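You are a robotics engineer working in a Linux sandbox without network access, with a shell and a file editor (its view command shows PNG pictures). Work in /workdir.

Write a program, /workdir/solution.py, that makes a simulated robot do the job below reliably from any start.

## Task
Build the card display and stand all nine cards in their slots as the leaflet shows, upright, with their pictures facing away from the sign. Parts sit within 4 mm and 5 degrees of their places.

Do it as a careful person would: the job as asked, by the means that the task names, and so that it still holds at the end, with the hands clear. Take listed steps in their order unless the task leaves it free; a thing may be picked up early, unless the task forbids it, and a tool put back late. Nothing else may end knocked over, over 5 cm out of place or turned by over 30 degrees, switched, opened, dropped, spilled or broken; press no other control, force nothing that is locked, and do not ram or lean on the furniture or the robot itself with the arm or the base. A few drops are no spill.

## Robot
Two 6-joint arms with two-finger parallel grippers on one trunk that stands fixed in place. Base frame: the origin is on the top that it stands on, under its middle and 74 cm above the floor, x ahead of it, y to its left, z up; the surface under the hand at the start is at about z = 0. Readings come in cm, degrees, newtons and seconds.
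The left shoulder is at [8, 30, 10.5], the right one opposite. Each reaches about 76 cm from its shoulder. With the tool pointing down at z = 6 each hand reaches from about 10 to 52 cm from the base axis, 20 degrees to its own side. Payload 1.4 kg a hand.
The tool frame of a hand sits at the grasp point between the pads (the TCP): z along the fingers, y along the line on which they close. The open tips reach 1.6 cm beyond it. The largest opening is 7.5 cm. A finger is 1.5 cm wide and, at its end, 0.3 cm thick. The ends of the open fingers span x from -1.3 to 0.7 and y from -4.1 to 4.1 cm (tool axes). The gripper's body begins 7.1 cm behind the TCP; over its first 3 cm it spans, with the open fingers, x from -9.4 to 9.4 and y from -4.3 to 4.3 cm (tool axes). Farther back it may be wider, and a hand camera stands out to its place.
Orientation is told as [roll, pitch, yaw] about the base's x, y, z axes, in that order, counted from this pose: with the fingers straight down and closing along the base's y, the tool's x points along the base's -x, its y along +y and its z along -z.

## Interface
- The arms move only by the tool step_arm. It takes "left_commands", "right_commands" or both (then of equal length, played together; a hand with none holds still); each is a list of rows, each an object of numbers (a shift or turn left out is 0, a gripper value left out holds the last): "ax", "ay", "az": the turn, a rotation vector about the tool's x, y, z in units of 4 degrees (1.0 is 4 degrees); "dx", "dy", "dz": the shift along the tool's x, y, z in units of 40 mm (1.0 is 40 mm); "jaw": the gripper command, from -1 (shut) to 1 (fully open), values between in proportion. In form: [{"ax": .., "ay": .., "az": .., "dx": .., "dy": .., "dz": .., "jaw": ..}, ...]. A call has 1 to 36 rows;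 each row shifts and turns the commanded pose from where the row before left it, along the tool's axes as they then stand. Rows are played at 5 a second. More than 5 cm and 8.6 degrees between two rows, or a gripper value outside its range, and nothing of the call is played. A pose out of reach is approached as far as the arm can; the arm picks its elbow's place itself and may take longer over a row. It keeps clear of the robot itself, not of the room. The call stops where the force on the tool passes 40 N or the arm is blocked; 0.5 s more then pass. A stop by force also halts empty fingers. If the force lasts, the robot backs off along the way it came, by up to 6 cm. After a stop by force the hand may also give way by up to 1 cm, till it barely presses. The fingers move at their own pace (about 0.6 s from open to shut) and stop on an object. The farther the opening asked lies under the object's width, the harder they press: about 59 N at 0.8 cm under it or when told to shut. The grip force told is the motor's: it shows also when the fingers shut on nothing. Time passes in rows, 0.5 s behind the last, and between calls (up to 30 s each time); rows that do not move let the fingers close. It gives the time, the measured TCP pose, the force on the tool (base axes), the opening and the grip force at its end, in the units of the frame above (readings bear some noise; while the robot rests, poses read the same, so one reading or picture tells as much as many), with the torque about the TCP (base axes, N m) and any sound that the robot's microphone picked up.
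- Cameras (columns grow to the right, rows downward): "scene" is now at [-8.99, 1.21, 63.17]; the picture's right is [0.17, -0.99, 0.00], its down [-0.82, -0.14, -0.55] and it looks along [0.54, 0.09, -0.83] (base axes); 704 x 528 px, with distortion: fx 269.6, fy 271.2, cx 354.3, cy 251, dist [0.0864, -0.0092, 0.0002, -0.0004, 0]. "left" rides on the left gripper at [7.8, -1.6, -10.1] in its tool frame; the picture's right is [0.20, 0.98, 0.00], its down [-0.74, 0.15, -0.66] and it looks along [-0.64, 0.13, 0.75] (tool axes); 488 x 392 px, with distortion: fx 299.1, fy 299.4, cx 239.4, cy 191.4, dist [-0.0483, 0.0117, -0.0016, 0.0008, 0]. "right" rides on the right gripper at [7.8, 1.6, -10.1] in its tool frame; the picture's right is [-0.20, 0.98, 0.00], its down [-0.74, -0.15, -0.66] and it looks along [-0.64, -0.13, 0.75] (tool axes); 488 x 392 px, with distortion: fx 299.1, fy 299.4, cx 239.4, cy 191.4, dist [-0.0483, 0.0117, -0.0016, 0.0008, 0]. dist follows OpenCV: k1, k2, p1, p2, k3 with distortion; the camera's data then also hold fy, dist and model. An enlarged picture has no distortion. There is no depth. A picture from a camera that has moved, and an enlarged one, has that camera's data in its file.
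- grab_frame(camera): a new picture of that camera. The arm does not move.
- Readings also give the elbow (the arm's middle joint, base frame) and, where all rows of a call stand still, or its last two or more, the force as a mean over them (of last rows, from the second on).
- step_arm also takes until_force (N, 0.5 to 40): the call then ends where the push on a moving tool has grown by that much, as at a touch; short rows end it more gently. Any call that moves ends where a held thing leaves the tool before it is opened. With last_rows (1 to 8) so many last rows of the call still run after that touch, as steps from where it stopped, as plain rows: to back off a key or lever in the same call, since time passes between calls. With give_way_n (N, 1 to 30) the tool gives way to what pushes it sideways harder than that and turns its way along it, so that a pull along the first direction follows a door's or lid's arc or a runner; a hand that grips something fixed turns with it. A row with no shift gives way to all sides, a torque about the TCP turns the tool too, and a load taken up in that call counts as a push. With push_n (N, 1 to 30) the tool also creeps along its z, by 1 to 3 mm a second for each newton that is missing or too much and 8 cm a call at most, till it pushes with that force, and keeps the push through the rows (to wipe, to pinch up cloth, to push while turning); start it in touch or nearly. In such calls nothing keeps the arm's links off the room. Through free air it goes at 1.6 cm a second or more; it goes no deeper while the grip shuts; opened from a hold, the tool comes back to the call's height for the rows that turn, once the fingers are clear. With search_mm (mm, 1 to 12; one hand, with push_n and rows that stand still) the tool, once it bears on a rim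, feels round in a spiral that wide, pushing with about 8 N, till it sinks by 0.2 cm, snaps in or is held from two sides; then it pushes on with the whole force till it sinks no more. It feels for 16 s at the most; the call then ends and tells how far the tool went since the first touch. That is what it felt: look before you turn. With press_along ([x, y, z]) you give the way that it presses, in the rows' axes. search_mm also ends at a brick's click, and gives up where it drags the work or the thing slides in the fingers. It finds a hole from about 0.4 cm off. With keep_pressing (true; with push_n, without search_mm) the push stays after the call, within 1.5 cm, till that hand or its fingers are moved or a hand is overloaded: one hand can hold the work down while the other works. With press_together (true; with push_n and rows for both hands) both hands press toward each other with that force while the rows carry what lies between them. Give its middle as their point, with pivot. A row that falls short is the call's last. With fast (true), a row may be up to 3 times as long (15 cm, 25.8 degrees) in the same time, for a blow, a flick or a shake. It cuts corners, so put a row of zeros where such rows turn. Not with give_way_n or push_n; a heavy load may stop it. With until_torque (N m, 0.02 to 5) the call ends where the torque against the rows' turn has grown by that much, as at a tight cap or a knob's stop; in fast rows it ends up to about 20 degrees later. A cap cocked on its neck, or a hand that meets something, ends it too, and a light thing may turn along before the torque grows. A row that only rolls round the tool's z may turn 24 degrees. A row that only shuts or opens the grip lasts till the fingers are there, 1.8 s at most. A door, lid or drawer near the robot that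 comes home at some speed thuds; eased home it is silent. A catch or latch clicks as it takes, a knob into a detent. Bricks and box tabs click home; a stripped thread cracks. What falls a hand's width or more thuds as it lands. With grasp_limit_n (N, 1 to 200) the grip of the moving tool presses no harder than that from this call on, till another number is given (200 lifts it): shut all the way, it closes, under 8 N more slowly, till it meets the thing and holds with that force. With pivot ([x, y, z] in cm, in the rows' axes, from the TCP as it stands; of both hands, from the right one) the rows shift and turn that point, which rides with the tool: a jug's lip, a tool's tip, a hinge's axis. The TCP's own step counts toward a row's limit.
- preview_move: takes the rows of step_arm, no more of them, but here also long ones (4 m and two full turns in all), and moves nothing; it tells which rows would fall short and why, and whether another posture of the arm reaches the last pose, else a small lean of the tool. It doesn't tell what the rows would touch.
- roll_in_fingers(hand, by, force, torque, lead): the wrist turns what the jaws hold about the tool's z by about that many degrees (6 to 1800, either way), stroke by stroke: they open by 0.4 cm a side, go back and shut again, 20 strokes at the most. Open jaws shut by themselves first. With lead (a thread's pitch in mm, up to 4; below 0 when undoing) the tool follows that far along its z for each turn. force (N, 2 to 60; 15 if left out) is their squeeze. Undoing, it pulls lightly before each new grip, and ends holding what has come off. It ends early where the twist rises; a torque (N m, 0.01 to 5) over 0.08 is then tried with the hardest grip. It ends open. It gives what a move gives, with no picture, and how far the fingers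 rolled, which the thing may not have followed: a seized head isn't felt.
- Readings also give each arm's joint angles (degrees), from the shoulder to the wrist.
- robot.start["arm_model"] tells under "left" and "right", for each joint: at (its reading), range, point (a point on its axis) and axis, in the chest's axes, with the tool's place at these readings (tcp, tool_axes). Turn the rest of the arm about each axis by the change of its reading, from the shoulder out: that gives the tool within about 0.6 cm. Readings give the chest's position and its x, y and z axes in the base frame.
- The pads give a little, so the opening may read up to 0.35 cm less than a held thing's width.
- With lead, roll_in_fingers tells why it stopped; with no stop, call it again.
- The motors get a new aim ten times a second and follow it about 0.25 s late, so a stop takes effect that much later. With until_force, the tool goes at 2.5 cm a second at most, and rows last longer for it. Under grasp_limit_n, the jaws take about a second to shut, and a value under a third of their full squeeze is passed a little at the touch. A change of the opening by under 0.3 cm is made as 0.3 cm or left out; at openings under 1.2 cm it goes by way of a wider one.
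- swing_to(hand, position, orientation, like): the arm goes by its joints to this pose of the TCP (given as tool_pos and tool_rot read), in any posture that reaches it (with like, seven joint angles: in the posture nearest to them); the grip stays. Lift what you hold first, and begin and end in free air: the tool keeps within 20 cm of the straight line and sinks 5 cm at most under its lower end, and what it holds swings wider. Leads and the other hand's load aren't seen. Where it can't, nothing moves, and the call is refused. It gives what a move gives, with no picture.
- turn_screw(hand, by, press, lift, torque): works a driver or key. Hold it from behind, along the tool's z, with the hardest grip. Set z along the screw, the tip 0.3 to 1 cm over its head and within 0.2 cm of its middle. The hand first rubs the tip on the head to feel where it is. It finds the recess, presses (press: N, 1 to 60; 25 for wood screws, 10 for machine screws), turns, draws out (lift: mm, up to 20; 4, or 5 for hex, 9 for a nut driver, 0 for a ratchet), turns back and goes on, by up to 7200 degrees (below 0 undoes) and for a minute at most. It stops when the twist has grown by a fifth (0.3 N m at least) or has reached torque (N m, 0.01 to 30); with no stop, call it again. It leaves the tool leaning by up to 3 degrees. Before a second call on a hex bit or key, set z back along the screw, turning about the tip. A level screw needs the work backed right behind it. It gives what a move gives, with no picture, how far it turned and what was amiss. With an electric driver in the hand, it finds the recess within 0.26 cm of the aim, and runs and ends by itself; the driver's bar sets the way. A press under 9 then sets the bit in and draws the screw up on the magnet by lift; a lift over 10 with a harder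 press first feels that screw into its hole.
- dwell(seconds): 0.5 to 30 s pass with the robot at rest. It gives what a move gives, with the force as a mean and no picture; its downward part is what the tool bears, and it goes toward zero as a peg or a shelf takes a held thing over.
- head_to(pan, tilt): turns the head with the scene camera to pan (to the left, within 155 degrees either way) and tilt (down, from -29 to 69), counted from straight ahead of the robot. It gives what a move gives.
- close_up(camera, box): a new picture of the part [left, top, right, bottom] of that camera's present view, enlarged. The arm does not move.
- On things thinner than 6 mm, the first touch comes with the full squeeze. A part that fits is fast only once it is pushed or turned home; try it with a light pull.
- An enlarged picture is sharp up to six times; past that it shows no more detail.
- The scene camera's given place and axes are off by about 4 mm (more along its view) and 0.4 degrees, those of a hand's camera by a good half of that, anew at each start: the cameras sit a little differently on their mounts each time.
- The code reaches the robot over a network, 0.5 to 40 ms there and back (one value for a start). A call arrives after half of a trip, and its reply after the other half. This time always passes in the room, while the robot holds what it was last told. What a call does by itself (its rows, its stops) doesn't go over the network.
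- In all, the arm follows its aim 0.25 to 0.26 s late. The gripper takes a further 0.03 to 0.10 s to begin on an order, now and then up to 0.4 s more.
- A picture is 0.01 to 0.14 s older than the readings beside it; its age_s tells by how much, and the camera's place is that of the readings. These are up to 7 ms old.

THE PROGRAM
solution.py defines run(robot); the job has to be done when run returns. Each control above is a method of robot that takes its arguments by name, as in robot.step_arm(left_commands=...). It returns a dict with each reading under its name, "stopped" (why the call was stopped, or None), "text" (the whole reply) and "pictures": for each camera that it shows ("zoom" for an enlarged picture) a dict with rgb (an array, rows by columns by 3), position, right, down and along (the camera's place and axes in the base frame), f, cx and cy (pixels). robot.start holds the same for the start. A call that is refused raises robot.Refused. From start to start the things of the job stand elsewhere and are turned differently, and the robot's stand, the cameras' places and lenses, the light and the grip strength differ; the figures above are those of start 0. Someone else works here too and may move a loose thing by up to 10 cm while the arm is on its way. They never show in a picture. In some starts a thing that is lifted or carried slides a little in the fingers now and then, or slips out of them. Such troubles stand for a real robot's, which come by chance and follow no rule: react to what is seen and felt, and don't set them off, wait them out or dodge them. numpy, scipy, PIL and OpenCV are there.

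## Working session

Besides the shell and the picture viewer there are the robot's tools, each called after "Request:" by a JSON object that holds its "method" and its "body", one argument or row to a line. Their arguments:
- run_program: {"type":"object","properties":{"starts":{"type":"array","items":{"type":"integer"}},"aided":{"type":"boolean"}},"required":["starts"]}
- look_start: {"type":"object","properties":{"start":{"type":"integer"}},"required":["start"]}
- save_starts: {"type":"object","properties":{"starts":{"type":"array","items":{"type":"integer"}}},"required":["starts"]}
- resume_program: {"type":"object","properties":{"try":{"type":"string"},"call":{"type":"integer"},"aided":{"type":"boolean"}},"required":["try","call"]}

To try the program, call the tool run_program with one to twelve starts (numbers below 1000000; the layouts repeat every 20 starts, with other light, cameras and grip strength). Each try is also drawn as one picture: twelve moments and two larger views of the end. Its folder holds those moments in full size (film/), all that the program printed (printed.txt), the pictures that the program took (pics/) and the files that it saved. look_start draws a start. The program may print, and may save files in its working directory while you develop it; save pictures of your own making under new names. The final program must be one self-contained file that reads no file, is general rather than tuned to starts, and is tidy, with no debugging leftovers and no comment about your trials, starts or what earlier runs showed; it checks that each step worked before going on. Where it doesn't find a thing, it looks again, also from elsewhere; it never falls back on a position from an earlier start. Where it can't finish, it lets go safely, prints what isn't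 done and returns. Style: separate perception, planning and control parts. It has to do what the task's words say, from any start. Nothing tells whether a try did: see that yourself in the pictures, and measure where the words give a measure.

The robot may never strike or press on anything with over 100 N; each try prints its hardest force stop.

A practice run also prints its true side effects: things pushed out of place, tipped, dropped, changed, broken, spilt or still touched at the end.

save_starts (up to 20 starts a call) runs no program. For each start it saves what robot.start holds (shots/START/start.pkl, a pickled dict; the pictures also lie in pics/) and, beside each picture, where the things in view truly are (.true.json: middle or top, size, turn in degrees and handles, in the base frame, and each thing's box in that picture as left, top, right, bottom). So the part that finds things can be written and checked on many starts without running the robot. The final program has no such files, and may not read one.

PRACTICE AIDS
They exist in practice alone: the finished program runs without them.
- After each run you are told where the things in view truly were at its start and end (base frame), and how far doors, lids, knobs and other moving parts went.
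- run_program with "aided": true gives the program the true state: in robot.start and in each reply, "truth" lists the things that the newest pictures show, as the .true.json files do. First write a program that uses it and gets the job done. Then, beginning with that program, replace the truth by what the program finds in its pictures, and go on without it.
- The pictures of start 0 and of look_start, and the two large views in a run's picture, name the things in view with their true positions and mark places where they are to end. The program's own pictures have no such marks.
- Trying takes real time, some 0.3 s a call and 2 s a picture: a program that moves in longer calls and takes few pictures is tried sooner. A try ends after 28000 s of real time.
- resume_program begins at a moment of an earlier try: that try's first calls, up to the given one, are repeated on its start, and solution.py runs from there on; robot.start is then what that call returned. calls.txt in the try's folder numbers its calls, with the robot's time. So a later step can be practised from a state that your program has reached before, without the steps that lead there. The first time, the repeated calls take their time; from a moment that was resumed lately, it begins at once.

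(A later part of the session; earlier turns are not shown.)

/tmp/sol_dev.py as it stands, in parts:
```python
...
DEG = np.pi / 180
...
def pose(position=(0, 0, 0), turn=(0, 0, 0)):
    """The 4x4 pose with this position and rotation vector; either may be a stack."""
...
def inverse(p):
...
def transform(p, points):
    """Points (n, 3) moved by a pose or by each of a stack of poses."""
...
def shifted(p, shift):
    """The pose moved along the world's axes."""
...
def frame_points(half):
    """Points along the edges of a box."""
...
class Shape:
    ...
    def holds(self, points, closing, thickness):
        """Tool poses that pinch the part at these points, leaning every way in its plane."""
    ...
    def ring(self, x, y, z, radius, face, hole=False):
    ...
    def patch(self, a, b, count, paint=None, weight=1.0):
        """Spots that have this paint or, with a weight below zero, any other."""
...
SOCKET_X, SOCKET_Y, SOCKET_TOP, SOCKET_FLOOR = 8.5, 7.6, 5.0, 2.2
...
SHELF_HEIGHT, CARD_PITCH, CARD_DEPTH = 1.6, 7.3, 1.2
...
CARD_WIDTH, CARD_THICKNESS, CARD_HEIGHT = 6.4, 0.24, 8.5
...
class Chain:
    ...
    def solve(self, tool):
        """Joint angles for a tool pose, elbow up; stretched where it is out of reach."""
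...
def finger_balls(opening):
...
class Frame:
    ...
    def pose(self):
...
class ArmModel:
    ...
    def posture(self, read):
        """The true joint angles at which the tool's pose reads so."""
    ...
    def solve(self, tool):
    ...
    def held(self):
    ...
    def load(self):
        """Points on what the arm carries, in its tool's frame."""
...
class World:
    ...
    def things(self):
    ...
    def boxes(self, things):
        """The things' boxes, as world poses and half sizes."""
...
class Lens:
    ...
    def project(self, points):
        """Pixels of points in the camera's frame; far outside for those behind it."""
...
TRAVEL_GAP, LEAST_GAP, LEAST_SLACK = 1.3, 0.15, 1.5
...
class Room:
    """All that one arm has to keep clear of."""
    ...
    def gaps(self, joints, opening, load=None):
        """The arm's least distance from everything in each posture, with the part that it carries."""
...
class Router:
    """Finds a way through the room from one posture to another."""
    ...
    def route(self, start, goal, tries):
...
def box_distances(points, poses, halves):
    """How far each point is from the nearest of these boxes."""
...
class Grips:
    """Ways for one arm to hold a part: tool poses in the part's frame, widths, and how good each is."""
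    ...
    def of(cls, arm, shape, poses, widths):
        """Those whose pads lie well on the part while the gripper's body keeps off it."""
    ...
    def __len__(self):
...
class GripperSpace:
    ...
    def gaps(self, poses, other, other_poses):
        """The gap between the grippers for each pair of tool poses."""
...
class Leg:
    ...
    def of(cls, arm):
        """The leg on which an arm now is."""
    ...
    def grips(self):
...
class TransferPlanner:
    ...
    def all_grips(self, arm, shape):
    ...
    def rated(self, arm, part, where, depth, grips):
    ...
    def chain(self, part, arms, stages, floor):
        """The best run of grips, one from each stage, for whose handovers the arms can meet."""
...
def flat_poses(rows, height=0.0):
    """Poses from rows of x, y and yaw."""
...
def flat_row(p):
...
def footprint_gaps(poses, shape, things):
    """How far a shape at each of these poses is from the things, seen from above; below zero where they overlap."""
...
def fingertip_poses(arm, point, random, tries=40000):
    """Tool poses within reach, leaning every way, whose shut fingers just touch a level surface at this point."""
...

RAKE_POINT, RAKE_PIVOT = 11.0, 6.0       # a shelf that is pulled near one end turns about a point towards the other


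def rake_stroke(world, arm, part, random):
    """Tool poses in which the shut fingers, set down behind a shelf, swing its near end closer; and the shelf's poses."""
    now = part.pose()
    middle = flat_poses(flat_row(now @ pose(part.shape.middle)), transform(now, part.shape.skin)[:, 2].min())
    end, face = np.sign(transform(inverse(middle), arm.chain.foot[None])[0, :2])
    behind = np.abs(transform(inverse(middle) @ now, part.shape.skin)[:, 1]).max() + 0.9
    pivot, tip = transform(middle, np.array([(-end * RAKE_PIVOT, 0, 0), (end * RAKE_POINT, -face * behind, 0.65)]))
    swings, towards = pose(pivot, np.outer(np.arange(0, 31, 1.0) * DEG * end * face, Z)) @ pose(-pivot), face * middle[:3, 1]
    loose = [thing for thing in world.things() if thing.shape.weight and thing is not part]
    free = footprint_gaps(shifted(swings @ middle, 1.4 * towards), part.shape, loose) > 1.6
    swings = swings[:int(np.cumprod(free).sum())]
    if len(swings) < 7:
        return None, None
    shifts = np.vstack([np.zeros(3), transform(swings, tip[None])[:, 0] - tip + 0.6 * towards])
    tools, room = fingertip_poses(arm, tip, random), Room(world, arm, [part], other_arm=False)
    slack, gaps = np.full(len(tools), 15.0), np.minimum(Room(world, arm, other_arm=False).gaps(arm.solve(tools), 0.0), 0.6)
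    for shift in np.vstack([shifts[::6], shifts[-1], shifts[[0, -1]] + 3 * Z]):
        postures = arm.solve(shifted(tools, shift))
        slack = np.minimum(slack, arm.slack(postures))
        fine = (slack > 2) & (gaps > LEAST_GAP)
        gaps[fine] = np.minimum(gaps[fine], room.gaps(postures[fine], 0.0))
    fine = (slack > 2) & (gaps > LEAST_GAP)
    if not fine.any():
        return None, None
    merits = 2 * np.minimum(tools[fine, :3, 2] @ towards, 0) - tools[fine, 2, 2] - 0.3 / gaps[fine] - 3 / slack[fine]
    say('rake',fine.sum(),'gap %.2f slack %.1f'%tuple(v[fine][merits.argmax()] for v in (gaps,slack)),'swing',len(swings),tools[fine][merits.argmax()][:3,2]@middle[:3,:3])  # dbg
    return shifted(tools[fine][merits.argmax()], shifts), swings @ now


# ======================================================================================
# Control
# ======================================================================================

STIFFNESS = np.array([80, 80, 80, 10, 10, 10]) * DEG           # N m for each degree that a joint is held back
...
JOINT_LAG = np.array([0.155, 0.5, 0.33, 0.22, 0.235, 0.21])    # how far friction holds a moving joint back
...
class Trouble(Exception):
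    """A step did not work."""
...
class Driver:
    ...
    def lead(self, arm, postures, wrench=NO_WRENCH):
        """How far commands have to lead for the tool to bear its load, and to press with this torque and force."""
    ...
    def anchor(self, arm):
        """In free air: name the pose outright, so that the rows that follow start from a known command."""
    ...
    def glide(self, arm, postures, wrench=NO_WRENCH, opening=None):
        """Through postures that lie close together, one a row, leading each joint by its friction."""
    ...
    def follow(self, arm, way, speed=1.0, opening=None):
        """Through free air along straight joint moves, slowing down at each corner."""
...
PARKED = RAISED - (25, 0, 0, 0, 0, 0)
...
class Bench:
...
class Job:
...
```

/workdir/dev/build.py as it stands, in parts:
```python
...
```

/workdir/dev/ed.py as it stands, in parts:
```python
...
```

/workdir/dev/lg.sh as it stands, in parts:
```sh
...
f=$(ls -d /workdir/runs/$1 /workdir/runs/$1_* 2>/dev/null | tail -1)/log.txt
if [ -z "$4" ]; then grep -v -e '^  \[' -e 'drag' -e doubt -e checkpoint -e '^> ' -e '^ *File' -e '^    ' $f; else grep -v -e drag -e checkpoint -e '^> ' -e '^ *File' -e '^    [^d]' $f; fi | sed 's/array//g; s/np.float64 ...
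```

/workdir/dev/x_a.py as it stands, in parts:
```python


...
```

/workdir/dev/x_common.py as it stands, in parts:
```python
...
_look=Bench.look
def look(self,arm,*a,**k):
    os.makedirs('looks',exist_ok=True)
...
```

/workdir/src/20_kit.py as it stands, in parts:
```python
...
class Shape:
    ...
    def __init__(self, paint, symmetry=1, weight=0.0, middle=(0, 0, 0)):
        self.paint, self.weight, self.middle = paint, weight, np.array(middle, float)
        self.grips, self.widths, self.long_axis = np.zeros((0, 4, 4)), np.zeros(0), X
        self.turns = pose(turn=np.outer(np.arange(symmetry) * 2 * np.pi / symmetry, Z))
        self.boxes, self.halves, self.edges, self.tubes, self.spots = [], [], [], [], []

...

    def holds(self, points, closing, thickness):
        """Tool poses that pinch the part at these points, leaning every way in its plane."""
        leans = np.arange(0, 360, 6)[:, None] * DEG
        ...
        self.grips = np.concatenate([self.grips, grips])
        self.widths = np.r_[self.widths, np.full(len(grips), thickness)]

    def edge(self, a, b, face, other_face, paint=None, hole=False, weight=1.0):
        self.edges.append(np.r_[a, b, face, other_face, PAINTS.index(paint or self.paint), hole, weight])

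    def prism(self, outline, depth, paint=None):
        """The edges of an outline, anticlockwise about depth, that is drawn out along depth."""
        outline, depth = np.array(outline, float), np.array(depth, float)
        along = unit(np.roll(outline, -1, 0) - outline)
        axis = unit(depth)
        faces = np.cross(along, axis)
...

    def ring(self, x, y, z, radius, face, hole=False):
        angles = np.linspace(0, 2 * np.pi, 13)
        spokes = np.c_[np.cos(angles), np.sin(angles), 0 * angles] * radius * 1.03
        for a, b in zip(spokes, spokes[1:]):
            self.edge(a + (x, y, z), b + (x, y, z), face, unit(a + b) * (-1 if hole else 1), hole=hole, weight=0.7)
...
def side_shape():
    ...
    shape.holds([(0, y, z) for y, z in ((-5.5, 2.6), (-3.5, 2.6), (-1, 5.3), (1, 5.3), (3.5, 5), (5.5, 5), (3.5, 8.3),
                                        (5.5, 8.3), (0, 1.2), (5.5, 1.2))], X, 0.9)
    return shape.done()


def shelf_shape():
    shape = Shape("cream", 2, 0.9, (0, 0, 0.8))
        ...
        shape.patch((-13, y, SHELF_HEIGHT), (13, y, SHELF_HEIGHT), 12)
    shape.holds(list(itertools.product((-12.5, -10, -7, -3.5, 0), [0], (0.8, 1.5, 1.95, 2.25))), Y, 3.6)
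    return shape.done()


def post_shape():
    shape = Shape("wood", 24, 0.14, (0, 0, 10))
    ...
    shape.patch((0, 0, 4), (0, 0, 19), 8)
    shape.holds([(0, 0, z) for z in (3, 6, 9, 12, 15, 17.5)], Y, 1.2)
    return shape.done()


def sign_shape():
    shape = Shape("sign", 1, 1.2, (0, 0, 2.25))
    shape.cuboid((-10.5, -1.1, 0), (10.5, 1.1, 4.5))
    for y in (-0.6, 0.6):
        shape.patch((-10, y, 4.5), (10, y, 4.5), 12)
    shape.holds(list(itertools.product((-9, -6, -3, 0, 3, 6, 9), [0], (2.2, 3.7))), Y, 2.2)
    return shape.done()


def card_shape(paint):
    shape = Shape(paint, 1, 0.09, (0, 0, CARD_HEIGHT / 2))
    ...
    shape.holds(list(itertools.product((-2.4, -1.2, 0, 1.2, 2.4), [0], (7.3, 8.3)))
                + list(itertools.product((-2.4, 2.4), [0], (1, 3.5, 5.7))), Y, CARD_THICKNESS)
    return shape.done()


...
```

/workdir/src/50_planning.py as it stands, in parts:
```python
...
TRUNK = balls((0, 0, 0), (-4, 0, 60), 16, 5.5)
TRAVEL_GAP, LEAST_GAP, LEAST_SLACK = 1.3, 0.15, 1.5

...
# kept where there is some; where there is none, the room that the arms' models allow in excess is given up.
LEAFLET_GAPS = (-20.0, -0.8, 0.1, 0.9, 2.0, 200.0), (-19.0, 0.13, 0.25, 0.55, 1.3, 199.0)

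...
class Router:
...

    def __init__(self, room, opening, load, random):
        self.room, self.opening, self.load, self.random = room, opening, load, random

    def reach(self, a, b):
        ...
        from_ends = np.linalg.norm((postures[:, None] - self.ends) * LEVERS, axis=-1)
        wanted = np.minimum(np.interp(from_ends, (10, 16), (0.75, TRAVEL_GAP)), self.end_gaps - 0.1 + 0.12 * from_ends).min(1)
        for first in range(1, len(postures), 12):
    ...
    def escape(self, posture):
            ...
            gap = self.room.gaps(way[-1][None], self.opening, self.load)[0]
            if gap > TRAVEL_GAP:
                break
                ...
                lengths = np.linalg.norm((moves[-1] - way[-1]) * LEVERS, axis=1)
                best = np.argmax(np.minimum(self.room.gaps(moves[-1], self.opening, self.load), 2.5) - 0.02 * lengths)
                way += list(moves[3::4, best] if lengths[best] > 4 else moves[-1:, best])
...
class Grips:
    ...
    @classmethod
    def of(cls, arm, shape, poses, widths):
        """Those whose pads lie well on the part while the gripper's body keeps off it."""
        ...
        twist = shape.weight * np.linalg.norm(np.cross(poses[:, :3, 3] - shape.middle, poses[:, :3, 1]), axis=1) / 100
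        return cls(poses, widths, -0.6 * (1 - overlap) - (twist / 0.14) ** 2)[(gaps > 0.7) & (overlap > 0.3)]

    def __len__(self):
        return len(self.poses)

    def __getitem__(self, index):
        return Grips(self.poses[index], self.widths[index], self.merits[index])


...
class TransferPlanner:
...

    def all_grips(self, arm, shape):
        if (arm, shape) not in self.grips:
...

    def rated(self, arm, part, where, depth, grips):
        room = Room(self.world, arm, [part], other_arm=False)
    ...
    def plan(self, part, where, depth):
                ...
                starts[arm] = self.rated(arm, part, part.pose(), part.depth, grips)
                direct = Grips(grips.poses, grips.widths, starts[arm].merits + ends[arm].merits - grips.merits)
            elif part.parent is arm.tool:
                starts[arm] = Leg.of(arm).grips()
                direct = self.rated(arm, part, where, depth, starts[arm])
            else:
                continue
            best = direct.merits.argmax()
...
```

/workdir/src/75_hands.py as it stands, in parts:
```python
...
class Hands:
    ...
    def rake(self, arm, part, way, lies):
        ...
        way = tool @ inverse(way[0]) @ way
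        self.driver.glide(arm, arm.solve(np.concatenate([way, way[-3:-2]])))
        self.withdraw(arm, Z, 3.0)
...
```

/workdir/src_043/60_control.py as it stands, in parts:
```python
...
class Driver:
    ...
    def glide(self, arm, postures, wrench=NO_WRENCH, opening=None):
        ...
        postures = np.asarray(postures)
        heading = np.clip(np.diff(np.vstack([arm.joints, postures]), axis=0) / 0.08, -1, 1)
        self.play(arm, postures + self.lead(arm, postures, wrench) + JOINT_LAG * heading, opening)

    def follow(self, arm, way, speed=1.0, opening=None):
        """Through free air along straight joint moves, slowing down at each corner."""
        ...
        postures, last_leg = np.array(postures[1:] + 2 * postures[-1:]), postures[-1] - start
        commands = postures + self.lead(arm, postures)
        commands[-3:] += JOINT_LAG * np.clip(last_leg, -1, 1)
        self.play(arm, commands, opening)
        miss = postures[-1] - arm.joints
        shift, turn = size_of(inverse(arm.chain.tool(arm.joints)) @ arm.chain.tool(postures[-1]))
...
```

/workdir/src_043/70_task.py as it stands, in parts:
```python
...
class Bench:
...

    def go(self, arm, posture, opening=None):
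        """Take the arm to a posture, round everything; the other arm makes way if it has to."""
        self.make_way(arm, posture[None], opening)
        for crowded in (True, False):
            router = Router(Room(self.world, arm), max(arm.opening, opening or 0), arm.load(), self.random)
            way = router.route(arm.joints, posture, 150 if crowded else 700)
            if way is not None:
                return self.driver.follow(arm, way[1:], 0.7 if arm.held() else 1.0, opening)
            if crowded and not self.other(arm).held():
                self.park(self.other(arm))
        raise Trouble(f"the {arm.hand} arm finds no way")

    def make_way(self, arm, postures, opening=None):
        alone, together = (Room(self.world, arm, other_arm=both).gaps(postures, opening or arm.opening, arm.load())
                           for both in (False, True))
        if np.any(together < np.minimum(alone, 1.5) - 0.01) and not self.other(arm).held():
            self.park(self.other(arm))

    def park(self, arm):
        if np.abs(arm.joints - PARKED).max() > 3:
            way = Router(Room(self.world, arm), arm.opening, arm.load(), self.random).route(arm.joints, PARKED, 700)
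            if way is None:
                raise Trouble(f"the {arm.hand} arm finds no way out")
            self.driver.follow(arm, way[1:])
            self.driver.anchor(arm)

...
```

```bash
cd /workdir/dev; cat > t23.py <<'E'
from tools import *
import re
for r in sorted(glob.glob('/workdir/runs/041_*'))[:7]:
    run=os.path.basename(r); cps=sorted((int(re.search(r'(\d+)\.pkl',f)[1]),os.path.basename(f)[3:-4]) for f in glob.glob(r+'/cp_fill*.pkl'))
    b=load_cp(run,cps[3][1]); place=b.job.places[4]; part=b.job.spare_parts(place)[0]; arm=b.right; w=b.world
    now=part.pose(); end,face=np.sign(transform(inverse(now),arm.chain.foot[None])[0,:2])
    print(run,flat_row(now)/[1,1,DEG],arm.chain.foot,'leaflet',flat_row(b.leaflet.pose())/[1,1,DEG])
    for x,y,z in ((11,2.7,.65),(11,3.2,.95),(12.5,3.2,.95),(12.5,3.6,.95),(8.8,0,1.6)):
        tip=transform(now,np.array([(end*x,-face*y,z)]))[0]
        T=fingertip_poses(arm,tip,b.random); q=arm.solve(T)
        g=Room(w,arm,other_arm=False).gaps(q,0.0); g2=Room(w,arm,[part],other_arm=False).gaps(q,0.0)
        zz=T[:,:3,2]@now[:3,:3]*(-end,-face,1)
        o=np.argsort(-g)[:1]; ok=g2>0.15
        print('  ',x,y,z,len(T),(g>.15).sum(),ok.sum(),'best %.2f'%g.max(),zz[o],binding(w,arm,q[o[0]],0.0)[:2], 'least across',zz[ok][zz[ok][:,1].argmin()] if ok.any() else '')
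E
python3 t23.py | sed 's/np.float64//g' | cut -c1-170
```

```text
041_start19 [  73.47  -37.49 -134.93] [  6.   -30.01  10.49] leaflet [ 50.48 -50.26 119.94]
   11 2.7 0.65 2500 0 419 best -0.12 [[ 0.07  0.76 -0.64]] [((-0.4), 'leaflet', 6), ((-0.12), 'shelf', 56)] least across [ 0.54  0.55 -0.64]
   11 3.2 0.95 2500 2 404 best 0.15 [[ 0.08  0.78 -0.62]] [((-0.01), 'leaflet', 6), ((0.15), 'shelf', 56)] least across [ 0.57  0.59 -0.58]
   12.5 3.2 0.95 2500 0 398 best 0.14 [[ 0.04  0.78 -0.62]] [((-0.11), 'leaflet', 6), ((0.15), 'shelf', 56)] least across [ 0.59  0.56 -0.59]
   12.5 3.6 0.95 2500 46 341 best 0.22 [[-0.02  0.83 -0.56]] [((0.22), 'shelf', 56), ((0.26), 'green tray', 48)] least across [-0.01  0.62 -0.79]
   8.8 0 1.6 2500 0 898 best 0.08 [[-0.09  0.75 -0.66]] [((0.08), 'shelf', 46), ((0.94), 'leaflet', 6)] least across [ 0.74  0.3  -0.6 ]
041_start21 [  74.64  -34.92 -137.18] [  6.   -29.99  10.5 ] leaflet [ 55.78 -47.46 128.58]
   11 2.7 0.65 2500 0 726 best 0.01 [[ 0.23  0.64 -0.73]] [((-0.3), 'leaflet', 6), ((0.01), 'shelf', 54)] least across [ 0.79  0.22 -0.57]
   11 3.2 0.95 2500 233 797 best 0.35 [[ 0.3   0.71 -0.64]] [((0.35), 'shelf', 54), ((0.45), 'green tray', 46)] least across [ 0.67  0.27 -0.69]
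   12.5 3.2 0.95 2500 261 761 best 0.37 [[ 0.38  0.68 -0.63]] [((0.37), 'shelf', 56), ((0.46), 'green tray', 46)] least across [ 0.82  0.2  -0.54]
   12.5 3.6 0.95 2500 405 718 best 0.30 [[ 0.08  0.8  -0.6 ]] [((0.3), 'green tray', 46), ((0.46), 'shelf', 54)] least across [ 0.8   0.26 -0.54]
   8.8 0 1.6 2500 0 1180 best 0.08 [[-0.06  0.75 -0.66]] [((0.08), 'shelf', 46), ((1.65), 'green tray', 46)] least across [ 0.83  0.07 -0.55]
041_start22 [  74.09  -35.86 -139.51] [  5.99 -30.    10.49] leaflet [ 40.5  -39.63 145.07]
   11 2.7 0.65 2500 0 332 best -0.12 [[ 0.13  0.75 -0.64]] [((-0.43), 'leaflet', 2), ((-0.12), 'shelf', 56)] least across [ 0.48  0.51 -0.71]
   11 3.2 0.95 2500 0 317 best 0.13 [[ 0.03  0.82 -0.58]] [((-0.17), 'leaflet', 2), ((0.14), 'shelf', 54)] least across [ 0.49  0.56 -0.67]
   12.5 3.2 0.95 2500 0 297 best 0.14 [[ 0.37  0.61 -0.7 ]] [((-0.15), 'leaflet', 2), ((0.14), 'shelf', 56)] least across [ 0.5   0.57 -0.65]
   12.5 3.6 0.95 2500 33 257 best 0.19 [[ 0.25  0.74 -0.63]] [((0.19), 'shelf', 56), ((0.24), 'green tray', 48)] least across [ 0.5   0.58 -0.65]
   8.8 0 1.6 2500 0 781 best 0.08 [[-0.03  0.75 -0.66]] [((0.08), 'shelf', 46), ((0.18), 'leaflet', 2)] least across [ 0.52  0.31 -0.8 ]
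041_start31 [  75.62  -34.44 -131.02] [  5.99 -30.    10.51] leaflet [ 49.35 -50.46 125.73]
   11 2.7 0.65 2500 0 908 best 0.00 [[ 0.4   0.59 -0.7 ]] [((-0.18), 'leaflet', 4), ((0.0), 'shelf', 54)] least across [ 0.65  0.28 -0.7 ]
   11 3.2 0.95 2500 243 1011 best 0.37 [[ 0.19  0.7  -0.69]] [((0.37), 'shelf', 54), ((0.43), 'green tray', 46)] least across [ 0.69  0.28 -0.67]
   12.5 3.2 0.95 2500 255 1026 best 0.41 [[ 0.22  0.7  -0.68]] [((0.41), 'shelf', 54), ((0.45), 'green tray', 46)] least across [ 0.56  0.31 -0.77]
   12.5 3.6 0.95 2500 495 974 best 0.30 [[-0.01  0.8  -0.6 ]] [((0.3), 'green tray', 46), ((0.44), 'shelf', 54)] least across [ 0.57  0.3  -0.77]
   8.8 0 1.6 2500 0 1312 best 0.08 [[-0.05  0.75 -0.66]] [((0.08), 'shelf', 46), ((1.64), 'green tray', 46)] least across [ 0.8   0.12 -0.59]
041_start34 [  74.48  -35.02 -134.76] [  5.99 -29.99  10.5 ] leaflet [ 55.47 -49.51 138.88]
   11 2.7 0.65 2500 1 1024 best 0.18 [[ 0.61  0.41 -0.67]] [((0.18), 'shelf', 54), ((0.62), 'green tray', 47)] least across [ 0.63  0.18 -0.76]
   11 3.2 0.95 2500 462 1175 best 0.46 [[ 0.51  0.41 -0.76]] [((0.46), 'green tray', 48), ((0.51), 'shelf', 56)] least across [ 0.7   0.14 -0.7 ]
   12.5 3.2 0.95 2500 486 1127 best 0.45 [[ 0.62  0.39 -0.68]] [((0.45), 'green tray', 46), ((0.47), 'shelf', 52)] least across [ 0.84  0.1  -0.54]
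   12.5 3.6 0.95 2500 705 1084 best 0.31 [[ 0.    0.73 -0.68]] [((0.31), 'green tray', 46), ((0.62), 'shelf', 54)] least across [ 0.84  0.11 -0.53]
   8.8 0 1.6 2500 0 1494 best 0.08 [[-0.09  0.74 -0.66]] [((0.08), 'shelf', 46), ((1.65), 'green tray', 46)] least across [ 0.88 -0.06 -0.48]
041_start35 [  74.43  -38.26 -137.07] [  5.99 -30.    10.5 ] leaflet [ 51.79 -46.47 136.76]
   11 2.7 0.65 2500 0 725 best -0.02 [[ 0.32  0.64 -0.7 ]] [((-0.02), 'shelf', 52), ((0.51), 'leaflet', 6)] least across [ 0.78  0.31 -0.54]
   11 3.2 0.95 2500 196 817 best 0.36 [[ 0.32  0.65 -0.68]] [((0.36), 'shelf', 56), ((0.43), 'green tray', 46)] least across [ 0.65  0.32 -0.69]
   12.5 3.2 0.95 2500 209 739 best 0.37 [[ 0.18  0.71 -0.68]] [((0.37), 'shelf', 56), ((0.41), 'green tray', 46)] least across [ 0.68  0.33 -0.65]
   12.5 3.6 0.95 2500 360 685 best 0.31 [[ 0.35  0.72 -0.6 ]] [((0.31), 'green tray', 48), ((0.43), 'shelf', 56)] least across [ 0.58  0.34 -0.74]
   8.8 0 1.6 2500 0 1203 best 0.08 [[ 0.03  0.75 -0.66]] [((0.08), 'shelf', 46), ((1.65), 'green tray', 46)] least across [ 0.79  0.12 -0.6 ]
041_start37 [  73.08  -37.01 -135.04] [  6.   -30.    10.49] leaflet [ 61.48 -53.94 135.52]
   11 2.7 0.65 2500 3 833 best 0.19 [[ 0.62  0.41 -0.67]] [((0.19), 'shelf', 52), ((0.61), 'green tray', 47)] least across [ 0.83  0.03 -0.55]
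   11 3.2 0.95 2500 415 944 best 0.44 [[ 0.53  0.52 -0.68]] [((0.44), 'green tray', 46), ((0.44), 'shelf', 56)] least across [ 0.82  0.1  -0.57]
   12.5 3.2 0.95 2500 438 878 best 0.44 [[ 0.41  0.56 -0.71]] [((0.44), 'green tray', 46), ((0.44), 'shelf', 56)] least across [ 0.78  0.1  -0.62]
   12.5 3.6 0.95 2500 593 865 best 0.29 [[ 0.01  0.73 -0.68]] [((0.29), 'green tray', 46), ((0.62), 'shelf', 54)] least across [ 0.76  0.11 -0.64]
   8.8 0 1.6 2500 0 1261 best 0.08 [[-0.09  0.75 -0.66]] [((0.08), 'shelf', 46), ((1.64), 'green tray', 46)] least across [ 0.85  0.08 -0.51]
```

```bash
cd /workdir/dev; cat > /tmp/e3.py <<'E'
import sys; sys.path.insert(0,'/workdir/dev')
from ed import *
between('55','def rake_stroke',None,'''def rake_stroke(world, arm, part, random):
    """Tool poses in which the shut fingers, set down behind a shelf, swing its near end closer; and the shelf's poses."""
    now = part.pose()
    middle = flat_poses(flat_row(now @ pose(part.shape.middle)), transform(now, part.shape.skin)[:, 2].min())
    end, face = np.sign(transform(inverse(middle), arm.chain.foot[None])[0, :2])
    _, far_side, top = np.abs(transform(inverse(middle) @ now, part.shape.skin)).max(0)
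    pivot, tip = transform(middle, np.array([(-end * RAKE_PIVOT, 0, 0), (end * RAKE_POINT, -face * far_side, top - RAKE_DEPTH)]))
    swings, towards = pose(pivot, np.outer(np.arange(0, 31, 1.0) * DEG * end * face, Z)) @ pose(-pivot), face * middle[:3, 1]
    loose = [thing for thing in world.things() if thing.shape.weight and thing is not part]
    free = footprint_gaps(shifted(swings @ middle, 1.4 * towards), part.shape, loose) > 1.6
    swings = swings[:int(np.cumprod(free).sum())]
    if len(swings) < 7:
        return None, None
    tools, fingers = fingertip_poses(arm, tip, random), finger_balls(0.0)
    behind = np.zeros(len(tools))
    for _ in range(14):
        points = transform(shifted(tools, -np.outer(behind, towards)), fingers[:, :3])
        behind += 0.15 * ((box_distances(points, *world.boxes([part])) - fingers[:, 3]).min(1) < 0.25)
    tools, room = shifted(tools, -np.outer(behind, towards)), Room(world, arm, [part], other_arm=False)
    shifts = np.vstack([np.zeros(3), transform(swings, tip[None])[:, 0] - tip + 0.7 * towards])
    slack, gaps = np.full(len(tools), 15.0), np.where(behind < 2.0, 0.6, 0.0)
    for shift in np.vstack([shifts[::6], shifts[-1], shifts[[0, -1]] + 3 * Z]):
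        postures = arm.solve(shifted(tools, shift))
        slack = np.minimum(slack, arm.slack(postures))
        fine = (slack > 2) & (gaps > LEAST_GAP)
        gaps[fine] = np.minimum(gaps[fine], room.gaps(postures[fine], 0.0))
    fine = (slack > 2) & (gaps > LEAST_GAP)
    if not fine.any():
        return None, None
    merits = -1.5 * behind[fine] - 0.3 / gaps[fine] - 3 / slack[fine]
    say('rake',fine.sum(),'gap %.2f slack %.1f behind %.2f'%tuple(v[fine][merits.argmax()] for v in (gaps,slack,behind)),'swing',len(swings),tools[fine][merits.argmax()][:3,2]@middle[:3,:3])  # dbg
    return shifted(tools[fine][merits.argmax()], shifts), swings @ now
''')
sub('55','''RAKE_POINT, RAKE_PIVOT = 11.0, 6.0       # a shelf that is pulled near one end turns about a point towards the other
''','''RAKE_POINT, RAKE_PIVOT = 11.0, 6.0       # a shelf that is pulled near one end turns about a point towards the other
RAKE_DEPTH = 0.75
''')
E
python3 /tmp/e3.py; python3 build.py x_common.py x_a.py; cat > t23.py <<'E'
from tools import *
import re
for r in sorted(glob.glob('/workdir/runs/041_*')):
    run=os.path.basename(r); cps=sorted((int(re.search(r'(\d+)\.pkl',f)[1]),os.path.basename(f)[3:-4]) for f in glob.glob(r+'/cp_fill*.pkl'))
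    for k in (2,3):
        if len(cps)<=k: continue
        b=load_cp(run,cps[k][1]); place=b.job.places[k+1]; part=b.job.spare_parts(place)[0]
        print(run,cps[k][1],end=' '); w,l=rake_stroke(b.world,b.right,part,b.random)
        if w is None: print('none')
E
time python3 t23.py
```

```text
041_start19 fill286 rake 320 gap 0.45 slack 15.0 behind 1.05 swing 22 [-0.32  0.58 -0.75]
041_start19 fill329 rake 5 gap 0.16 slack 15.0 behind 1.80 swing 31 [-0.23  0.78 -0.58]
041_start21 fill243 rake 418 gap 0.60 slack 15.0 behind 0.75 swing 22 [-0.55  0.39 -0.74]
041_start21 fill284 rake 121 gap 0.23 slack 15.0 behind 1.35 swing 31 [-0.51  0.64 -0.58]
041_start22 fill245 rake 278 gap 0.34 slack 15.0 behind 1.20 swing 22 [-0.12  0.68 -0.72]
041_start22 fill293 none
041_start31 fill231 rake 537 gap 0.60 slack 8.5 behind 0.75 swing 22 [-0.3   0.44 -0.85]
041_start31 fill273 rake 122 gap 0.37 slack 15.0 behind 1.50 swing 31 [-0.65  0.45 -0.61]
041_start34 fill268 rake 581 gap 0.57 slack 11.5 behind 0.60 swing 22 [-0.78  0.17 -0.61]
041_start34 fill309 rake 282 gap 0.57 slack 12.3 behind 1.05 swing 31 [-0.68  0.46 -0.57]
041_start35 fill226 rake 397 gap 0.60 slack 15.0 behind 0.90 swing 22 [-0.37  0.53 -0.76]
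041_start35 fill291 rake 79 gap 0.25 slack 10.4 behind 1.50 swing 31 [-0.51  0.59 -0.62]
041_start37 fill239 rake 411 gap 0.60 slack 11.8 behind 0.60 swing 22 [-0.67  0.23 -0.71]
041_start37 fill271 rake 206 gap 0.60 slack 12.0 behind 1.05 swing 31 [-0.54  0.53 -0.65]
041_start38 fill283 rake 525 gap 0.60 slack 15.0 behind 0.90 swing 22 [-0.55  0.43 -0.72]
real	0m7.916s
user	0m12.746s
sys	0m0.307s
```

```bash
cd /workdir/dev; cat > t24.py <<'E'
from tools import *
import re
for run,cp in (('041_start22','fill293'),('041_start19','fill329'),('041_start21','fill284'),('041_start35','fill291')):
  for P,D in ((11,.75),(11,.6),(12.5,.6),(13,.5)):
    sol_dev.RAKE_POINT,sol_dev.RAKE_DEPTH=P,D
    b=load_cp(run,cp); place=b.job.places[4]; part=b.job.spare_parts(place)[0]
    print(run[4:],P,D,end=' '); w,l=rake_stroke(b.world,b.right,part,b.random)
    if w is None: print('none')
    elif P==12.5: print('     ',[binding(b.world,b.right,b.right.solve(t),0.0,[part])[:2] for t in w[[0,-1]]])
E
time python3 t24.py | sed 's/np.float64//g'
```

```text
start22 11 0.75 none
start22 11 0.6 rake 25 gap 0.19 slack 15.0 behind 1.80 swing 31 [-0.29  0.72 -0.63]
start22 12.5 0.6 rake 25 gap 0.18 slack 15.0 behind 1.80 swing 31 [-0.29  0.72 -0.63]
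      [[((0.21), 'leaflet', 2), ((0.29), 'green tray', 48)], [((0.96), 'sign', 33), ((0.97), 'green tray', 48)]]
start22 13 0.5 rake 45 gap 0.17 slack 15.0 behind 1.65 swing 31 [-0.33  0.66 -0.68]
start19 11 0.75 rake 5 gap 0.16 slack 15.0 behind 1.80 swing 31 [-0.23  0.78 -0.58]
start19 11 0.6 rake 45 gap 0.30 slack 15.0 behind 1.95 swing 31 [-0.14  0.84 -0.53]
start19 12.5 0.6 rake 31 gap 0.22 slack 15.0 behind 1.80 swing 31 [-0.11  0.82 -0.56]
      [[((0.32), 'green tray', 48), ((0.47), 'leaflet', 6)], [((0.83), 'green tray', 45), ((1.05), 'sign', 30)]]
start19 13 0.5 rake 55 gap 0.34 slack 15.0 behind 1.95 swing 31 [-0.07  0.82 -0.57]
start21 11 0.75 rake 121 gap 0.23 slack 15.0 behind 1.35 swing 31 [-0.51  0.64 -0.58]
start21 11 0.6 rake 225 gap 0.52 slack 12.1 behind 1.05 swing 31 [-0.24  0.72 -0.65]
start21 12.5 0.6 rake 225 gap 0.59 slack 12.0 behind 1.05 swing 31 [-0.13  0.75 -0.65]
      [[((0.67), 'green tray', 46), ((1.68), 'leaflet', 6)], [((0.59), 'green tray', 45), ((1.05), 'sign', 45)]]
start21 13 0.5 rake 264 gap 0.60 slack 15.0 behind 1.05 swing 31 [-0.35  0.71 -0.61]
start35 11 0.75 rake 79 gap 0.25 slack 10.4 behind 1.50 swing 31 [-0.51  0.59 -0.62]
start35 11 0.6 rake 176 gap 0.52 slack 5.1 behind 1.05 swing 31 [-0.24  0.72 -0.65]
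start35 12.5 0.6 rake 176 gap 0.53 slack 9.0 behind 1.05 swing 31 [-0.24  0.72 -0.65]
      [[((0.65), 'green tray', 46), ((1.75), 'leaflet', 6)], [((0.54), 'green tray', 45), ((2.85), 'sign', 45)]]
start35 13 0.5 rake 212 gap 0.58 slack 15.0 behind 1.05 swing 31 [-0.34  0.7  -0.63]
real	0m7.293s
user	0m11.372s
sys	0m0.296s
```

```bash
cd /workdir/dev; cat > /tmp/e4.py <<'E'
import sys; sys.path.insert(0,'/workdir/dev')
from ed import *
sub('55','RAKE_POINT, RAKE_PIVOT = 11.0','RAKE_POINT, RAKE_PIVOT = 11.5'); sub('55','RAKE_DEPTH = 0.75','RAKE_DEPTH = 0.6')
sub('75','self.driver.glide(arm, arm.solve(np.concatenate([way, way[-3:-2]])))','self.driver.glide(arm, arm.solve(np.concatenate([way, way[-3:-2]])), PUSH_DOWN)')
# router
sub('50','TRAVEL_GAP, LEAST_GAP, LEAST_SLACK = 1.3, 0.15, 1.5','WIDE_GAP, NARROW_GAP, LEAST_GAP, LEAST_SLACK = 2.8, 1.3, 0.15, 1.5')
sub('50','(-20.0, -0.8, 0.1, 0.9, 2.0, 200.0), (-19.0, 0.13, 0.25, 0.55, 1.3, 199.0)','(-20.0, -0.8, 0.1, 0.9, 2.0, 3.5, 200.0), (-19.0, 0.13, 0.25, 0.55, 1.3, 2.8, 199.0)')
sub('50','''    def __init__(self, room, opening, load, random):
        self.room, self.opening, self.load, self.random = room, opening, load, random
''','''    def __init__(self, room, opening, gap, random):
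        self.room, self.opening, self.gap, self.random, self.load = room, opening, gap, random, room.arm.load()
''')
sub('50','(0.75, TRAVEL_GAP)','(0.75, self.gap)'); sub('50','if gap > TRAVEL_GAP:','if gap > self.gap:')
sub('50','self.load), 2.5) - 0.02 * lengths','self.load), self.gap + 1.2) - 0.02 * lengths')
between('70','    def go(self','    def make_way(self','''    def go(self, arm, posture, opening=None):
        """Take the arm to a posture, round everything; the other arm makes way if it has to."""
        self.make_way(arm, posture[None], opening)
        if not self.travel(arm, posture, opening, 150):
            if not self.other(arm).held():
                self.park(self.other(arm))
            if not self.travel(arm, posture, opening, 700):
                raise Trouble(f"the {arm.hand} arm finds no way")

    def travel(self, arm, posture, opening, tries):
        """Go by a wide way or else, slowly, by a narrow one. Tells whether there was one."""
        for gap, most_tries, speed in ((WIDE_GAP, 60, 1.0), (NARROW_GAP, tries, 0.6)):
            router = Router(Room(self.world, arm), max(arm.opening, opening or 0), gap, self.random)
            way = router.route(arm.joints, posture, most_tries)
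            if way is not None:
                if gap<2 or len(way)>4: say('    way',gap,len(way))  # dbg
                self.driver.follow(arm, way[1:], speed * (0.7 if arm.held() else 1.0), opening)
                return True
        return False

''')
between('70','    def park(self','    def look(self','''    def park(self, arm):
        if np.abs(arm.joints - PARKED).max() > 3:
            if not self.travel(arm, PARKED, None, 700):
                raise Trouble(f"the {arm.hand} arm finds no way out")
            self.driver.anchor(arm)

''')
sub('60','''        commands = postures + self.lead(arm, postures)
        commands[-3:] += JOINT_LAG * np.clip(last_leg, -1, 1)
        self.play(arm, commands, opening)
''','''        heading = np.clip(np.diff(np.vstack([arm.joints, postures]), axis=0) / 0.08, -1, 1)
        heading[-3:] = np.clip(last_leg, -1, 1)
        self.play(arm, postures + self.lead(arm, postures) + JOINT_LAG * heading, opening)
''')
# shapes: rests, rescue grips
sub('20','''        self.grips, self.widths, self.long_axis = np.zeros((0, 4, 4)), np.zeros(0), X
''','''        self.grips, self.widths, self.rescues, self.long_axis = np.zeros((0, 4, 4)), np.zeros(0), np.zeros(0, bool), X
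''')
sub('20','''    def holds(self, points, closing, thickness):
        """Tool poses that pinch the part at these points, leaning every way in its plane."""''','''    def holds(self, points, closing, thickness, rescue=False):
        """Tool poses that pinch the part at these points, leaning every way; rescue grips only pick it up after a fall."""''')
sub('20','''        self.widths = np.r_[self.widths, np.full(len(grips), thickness)]
''','''        self.widths = np.r_[self.widths, np.full(len(grips), thickness)]
        self.rescues = np.r_[self.rescues, np.full(len(grips), rescue)]

    def lies(self, turns, flips):
        """The ways in which the part may lie on a level top, and the half turns that leave its outline as it is."""
        corners = np.concatenate([transform(box, frame_points(half)) for box, half in zip(self.boxes, self.halves)])
        rests = pose(turn=np.array(turns) * DEG) @ pose(-self.middle)
        self.rests = shifted(rests, -np.outer(transform(rests, corners)[..., 2].min(1), Z))
        self.twins = pose(self.middle, np.pi * np.array([0 * X, *flips])) @ pose(-self.middle)
''')
sub('20','''(5.5, 8.3), (0, 1.2), (5.5, 1.2))], X, 0.9)
''','''(5.5, 8.3), (0, 1.2), (5.5, 1.2))], X, 0.9)
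    shape.holds([(x, 4.5, z) for x in (-1.3, 1.3) for z in (8.7, 9.1)], Y, 4.5, rescue=True)
    shape.holds([(x, y, 1.7) for x in (-1.3, 1.3) for y in (-6.3, -6.0)], Z, 3.4, rescue=True)
    shape.lies([90 * Y, -90 * Y], [])
''')
sub('20','''(0.8, 1.5, 1.95, 2.25))), Y, 3.6)
''','''(0.8, 1.5, 1.95, 2.25))), Y, 3.6)
    shape.holds(list(itertools.product((-12.5, -10, -7, -3.5, 0), [0], (0.1, -0.35, -0.65))), Y, 3.6, rescue=True)
    shape.holds(list(itertools.product((-12.5, -10, -7, -3.5, 0), (-1.2, 1.2), [0.8])), Z, SHELF_HEIGHT, rescue=True)
    shape.lies([0 * X, 90 * X], [X])
''')
sub('20','''    shape.holds([(0, 0, z) for z in (3, 6, 9, 12, 15, 17.5)], Y, 1.2)
''','''    shape.holds([(0, 0, z) for z in (3, 6, 9, 12, 15, 17.5)], Y, 1.2)
    shape.holds([(x, 0, z) for x in (-1.2, -0.9, 0.9, 1.2) for z in (3, 7, 13, 17)], Y, 1.2, rescue=True)
    shape.lies([90 * Y], [X])
    shape.long_axis = Z
''')
sub('20','''(2.2, 3.7))), Y, 2.2)
''','''(2.2, 3.7))), Y, 2.2)
    shape.holds(list(itertools.product((-9, -6, -3, 0, 3, 6, 9), [0], [0.8])), Y, 2.2, rescue=True)
    shape.holds(list(itertools.product((-9, -6, -3, 0, 3, 6, 9), (-1.2, 1.2), [2.25])), Z, 4.5, rescue=True)
    shape.lies([0 * X, 90 * X], [X])
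''')
sub('20','''    for y in (-0.6, 0.6):
        shape.patch((-10, y, 4.5), (10, y, 4.5), 12)
''','''    for x in (-SOCKET_X, SOCKET_X):
        shape.ring(x, 0, 0, 0.72, -Z, hole=True, corners=6)
    for y in (-0.6, 0.6):
        shape.patch((-10, y, 4.5), (10, y, 4.5), 12)
''')
sub('20','''    def ring(self, x, y, z, radius, face, hole=False):
        angles = np.linspace(0, 2 * np.pi, 13)
        spokes = np.c_[np.cos(angles), np.sin(angles), 0 * angles] * radius * 1.03
''','''    def ring(self, x, y, z, radius, face, hole=False, corners=12):
        angles = np.linspace(0, 2 * np.pi, corners + 1)
        spokes = np.c_[np.cos(angles), np.sin(angles), 0 * angles] * radius / np.cos(np.pi / corners)
''')
sub('20','''(1, 3.5, 5.7))), Y, CARD_THICKNESS)
''','''(1, 3.5, 5.7))), Y, CARD_THICKNESS)
    shape.lies([90 * X], [X, Y, Z])
''')
# planner: rescue grips
between('50','    def all_grips(self','    def rated(self','''    def all_grips(self, arm, shape, rescue=False):
        if (arm, shape, rescue) not in self.grips:
            chosen = shape.rescues == rescue
            self.grips[arm, shape, rescue] = Grips.of(arm, shape, shape.grips[chosen], shape.widths[chosen], 0.2 if rescue else 0.3)
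        return self.grips[arm, shape, rescue]

''')
sub('50','def of(cls, arm, shape, poses, widths):','def of(cls, arm, shape, poses, widths, least_overlap):')
sub('50','(overlap > 0.3)]','(overlap > least_overlap)]')
sub('50','''    def __len__(self):
        return len(self.poses)
''','''    def __len__(self):
        return len(self.poses)

    def __add__(self, other):
        return Grips(np.r_[self.poses, other.poses], np.r_[self.widths, other.widths], np.r_[self.merits, other.merits])
''')
sub('50','''starts[arm].merits + ends[arm].merits - grips.merits)
''','''starts[arm].merits + ends[arm].merits - grips.merits)
                if part.pose()[2, 2] < 0.7 and shape.rescues.any():
                    starts[arm] += self.rated(arm, part, part.pose(), part.depth, self.all_grips(arm, shape, rescue=True))
''')
sub('50','''                direct = self.rated(arm, part, where, depth, starts[arm])
''','''                direct = self.rated(arm, part, where, depth, starts[arm])
                direct.merits -= np.inf if abs(part.local[1, :3] @ grips.poses[0, :3, 1]) < 0.5 and len(shape.turns) <= 2 else 0
''')
E
python3 /tmp/e4.py; python3 build.py x_common.py x_a.py; ls ../runs/041_start35/looks | tail -5; grep -n "sign" ../runs/041_start35/log.txt | grep look | tail -12 | cut -c1-150
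```

```text
938.pkl
973.pkl
975.pkl
994.pkl
996.pkl
698:  [903] look left z1.6 base 239/0.96 sign 88/0.92
700:  [904] look right z2.0 base 13/1.00 sign 32/0.81
714:  [936] look right z1.0 base 12/1.00 sign 31/0.73
717:  [938] look left z1.7 base 297/0.95 sign 100/0.93
734:  [973] look right z1.0 base 12/0.67 sign 35/0.84
737:  [975] look left z1.7 base 323/0.91 sign 100/0.92
751:  [994] look right z1.0 base 21/0.70 sign 32/0.82
754:  [996] look left z1.5 base 308/0.94 sign 103/0.93
768:  [1018] look right z1.0 base 31/0.80 sign 32/0.79
771:  [1020] look left z2.1 base 206/0.96 sign 122/0.89
788:  [1052] look right z1.0 base 51/0.73 sign 59/0.52X
790:  [1053] look right z1.0 base 51/0.69 sign 59/0.45X
```

```bash
cd /workdir/dev; python3 - <<'E'
import sys; sys.path.insert(0,'/workdir/dev')
from ed import *
sub('50','''                direct.merits -= np.inf if abs(part.local[1, :3] @ grips.poses[0, :3, 1]) < 0.5 and len(shape.turns) <= 2 else 0
''','')
E
grep -n -e "^plan sign" -e 'found sign' -e 'approach.*sign' -e TROUBLE ../runs/041_start35/log.txt | head -12 | cut -c1-150; grep -n -A6 'TROUBLE Astray the sign' ../runs/041_start35/log.txt | cut -c1-150 | head -24
```

```text
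209:TROUBLE Astray the shelf is not where it should be
381:plan sign -4.03 [('right', array([0. , 0. , 3.7]), array([-0.74, -0.  , -0.67])), ('left', array([-6. ,  0. ,  2.2]), array([-0.5 ,  0.  ,  0.87])
384:TROUBLE Astray the sign is not where it should be
388:found sign [ 56.81 -19.52  -0.07] was [ 61.39 -24.27   0.31]
390:plan sign -4.12 [('right', array([-3. ,  0. ,  3.7]), array([-0.59, -0.  , -0.81])), ('left', array([3. , 0. , 2.2]), array([0.31, 0.  , 0.95])), 
394:  approach right sign way 20 moved [0.01 0.   0.02] match 0.9306984379103309
404:  approach left sign way 20 moved [-0.01 -0.01 -0.02] match 0.975609756097561
416:  approach right sign way 20 moved [-0.21  0.15  0.28] match 0.8216962152057223
491:TROUBLE Trouble the sign does not go in
493:plan sign -1.92 [('right', array([-2.94, -0.02,  2.18]), array([ 0.59, -0.01, -0.81]))]
562:TROUBLE Trouble the sign does not go in
564:plan sign -3.51 [('right', array([-2.92, -0.02,  2.15]), array([ 0.6, -0. , -0.8]))]
384:TROUBLE Astray the sign is not where it should be
385-  [441] look right z1.0 base 146/0.86 sign 112/0.04X
386-  [443] look right z1.0 base 435/0.78 sign 82/0.02X
387-  [446] look right z1.0 base 461/0.88 sign 64/0.02X
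388-found sign [ 56.81 -19.52  -0.07] was [ 61.39 -24.27   0.31]
389-> fill t=78
390-plan sign -4.12 [('right', array([-3. ,  0. ,  3.7]), array([-0.59, -0.  , -0.81])), ('left', array([3. , 0. , 2.2]), array([0.31, 0.  , 0.95])), 
```

```bash
cd /workdir/dev; python3 build.py x_common.py x_a.py; sed -n 391,396p ../runs/041_start35/log.txt | cut -c1-100; cat > t25.py <<'E'
from tools import *
ns=[n for n in looks_of('041_start35') if 446<=n<460][:2]; ims=[]
for n in ns:
    b,a,v=load_look('041_start35',n)
    b.sign.local=b.sign.local@b.sign.shape.twins[1]
    im=overlay(b.world,v,[b.sign],s=3); p=v.project(transform(inverse(v.camera.pose())@b.sign.pose(),b.sign.shape.skin))*3
    lo,hi=np.maximum(p.min(0)-20,0).astype(int),(p.max(0)+20).astype(int)
    ims+=[im[lo[1]:hi[1],lo[0]:hi[0]][:500,:600],raw(v,3)[lo[1]:hi[1],lo[0]:hi[0]][:500,:600]]
grid(ims,cols=2)
E
python3 t25.py
```

```text
> take t=78
  [448] look right z1.0 base 226/0.91 sign 76/0.93
    doubt 0.47
  approach right sign way 20 moved [0.01 0.   0.02] match 0.9306984379103309
  closed 2.14 of 2.2
  [453] look right z1.0 base 154/0.88 sign 51/0.69
```

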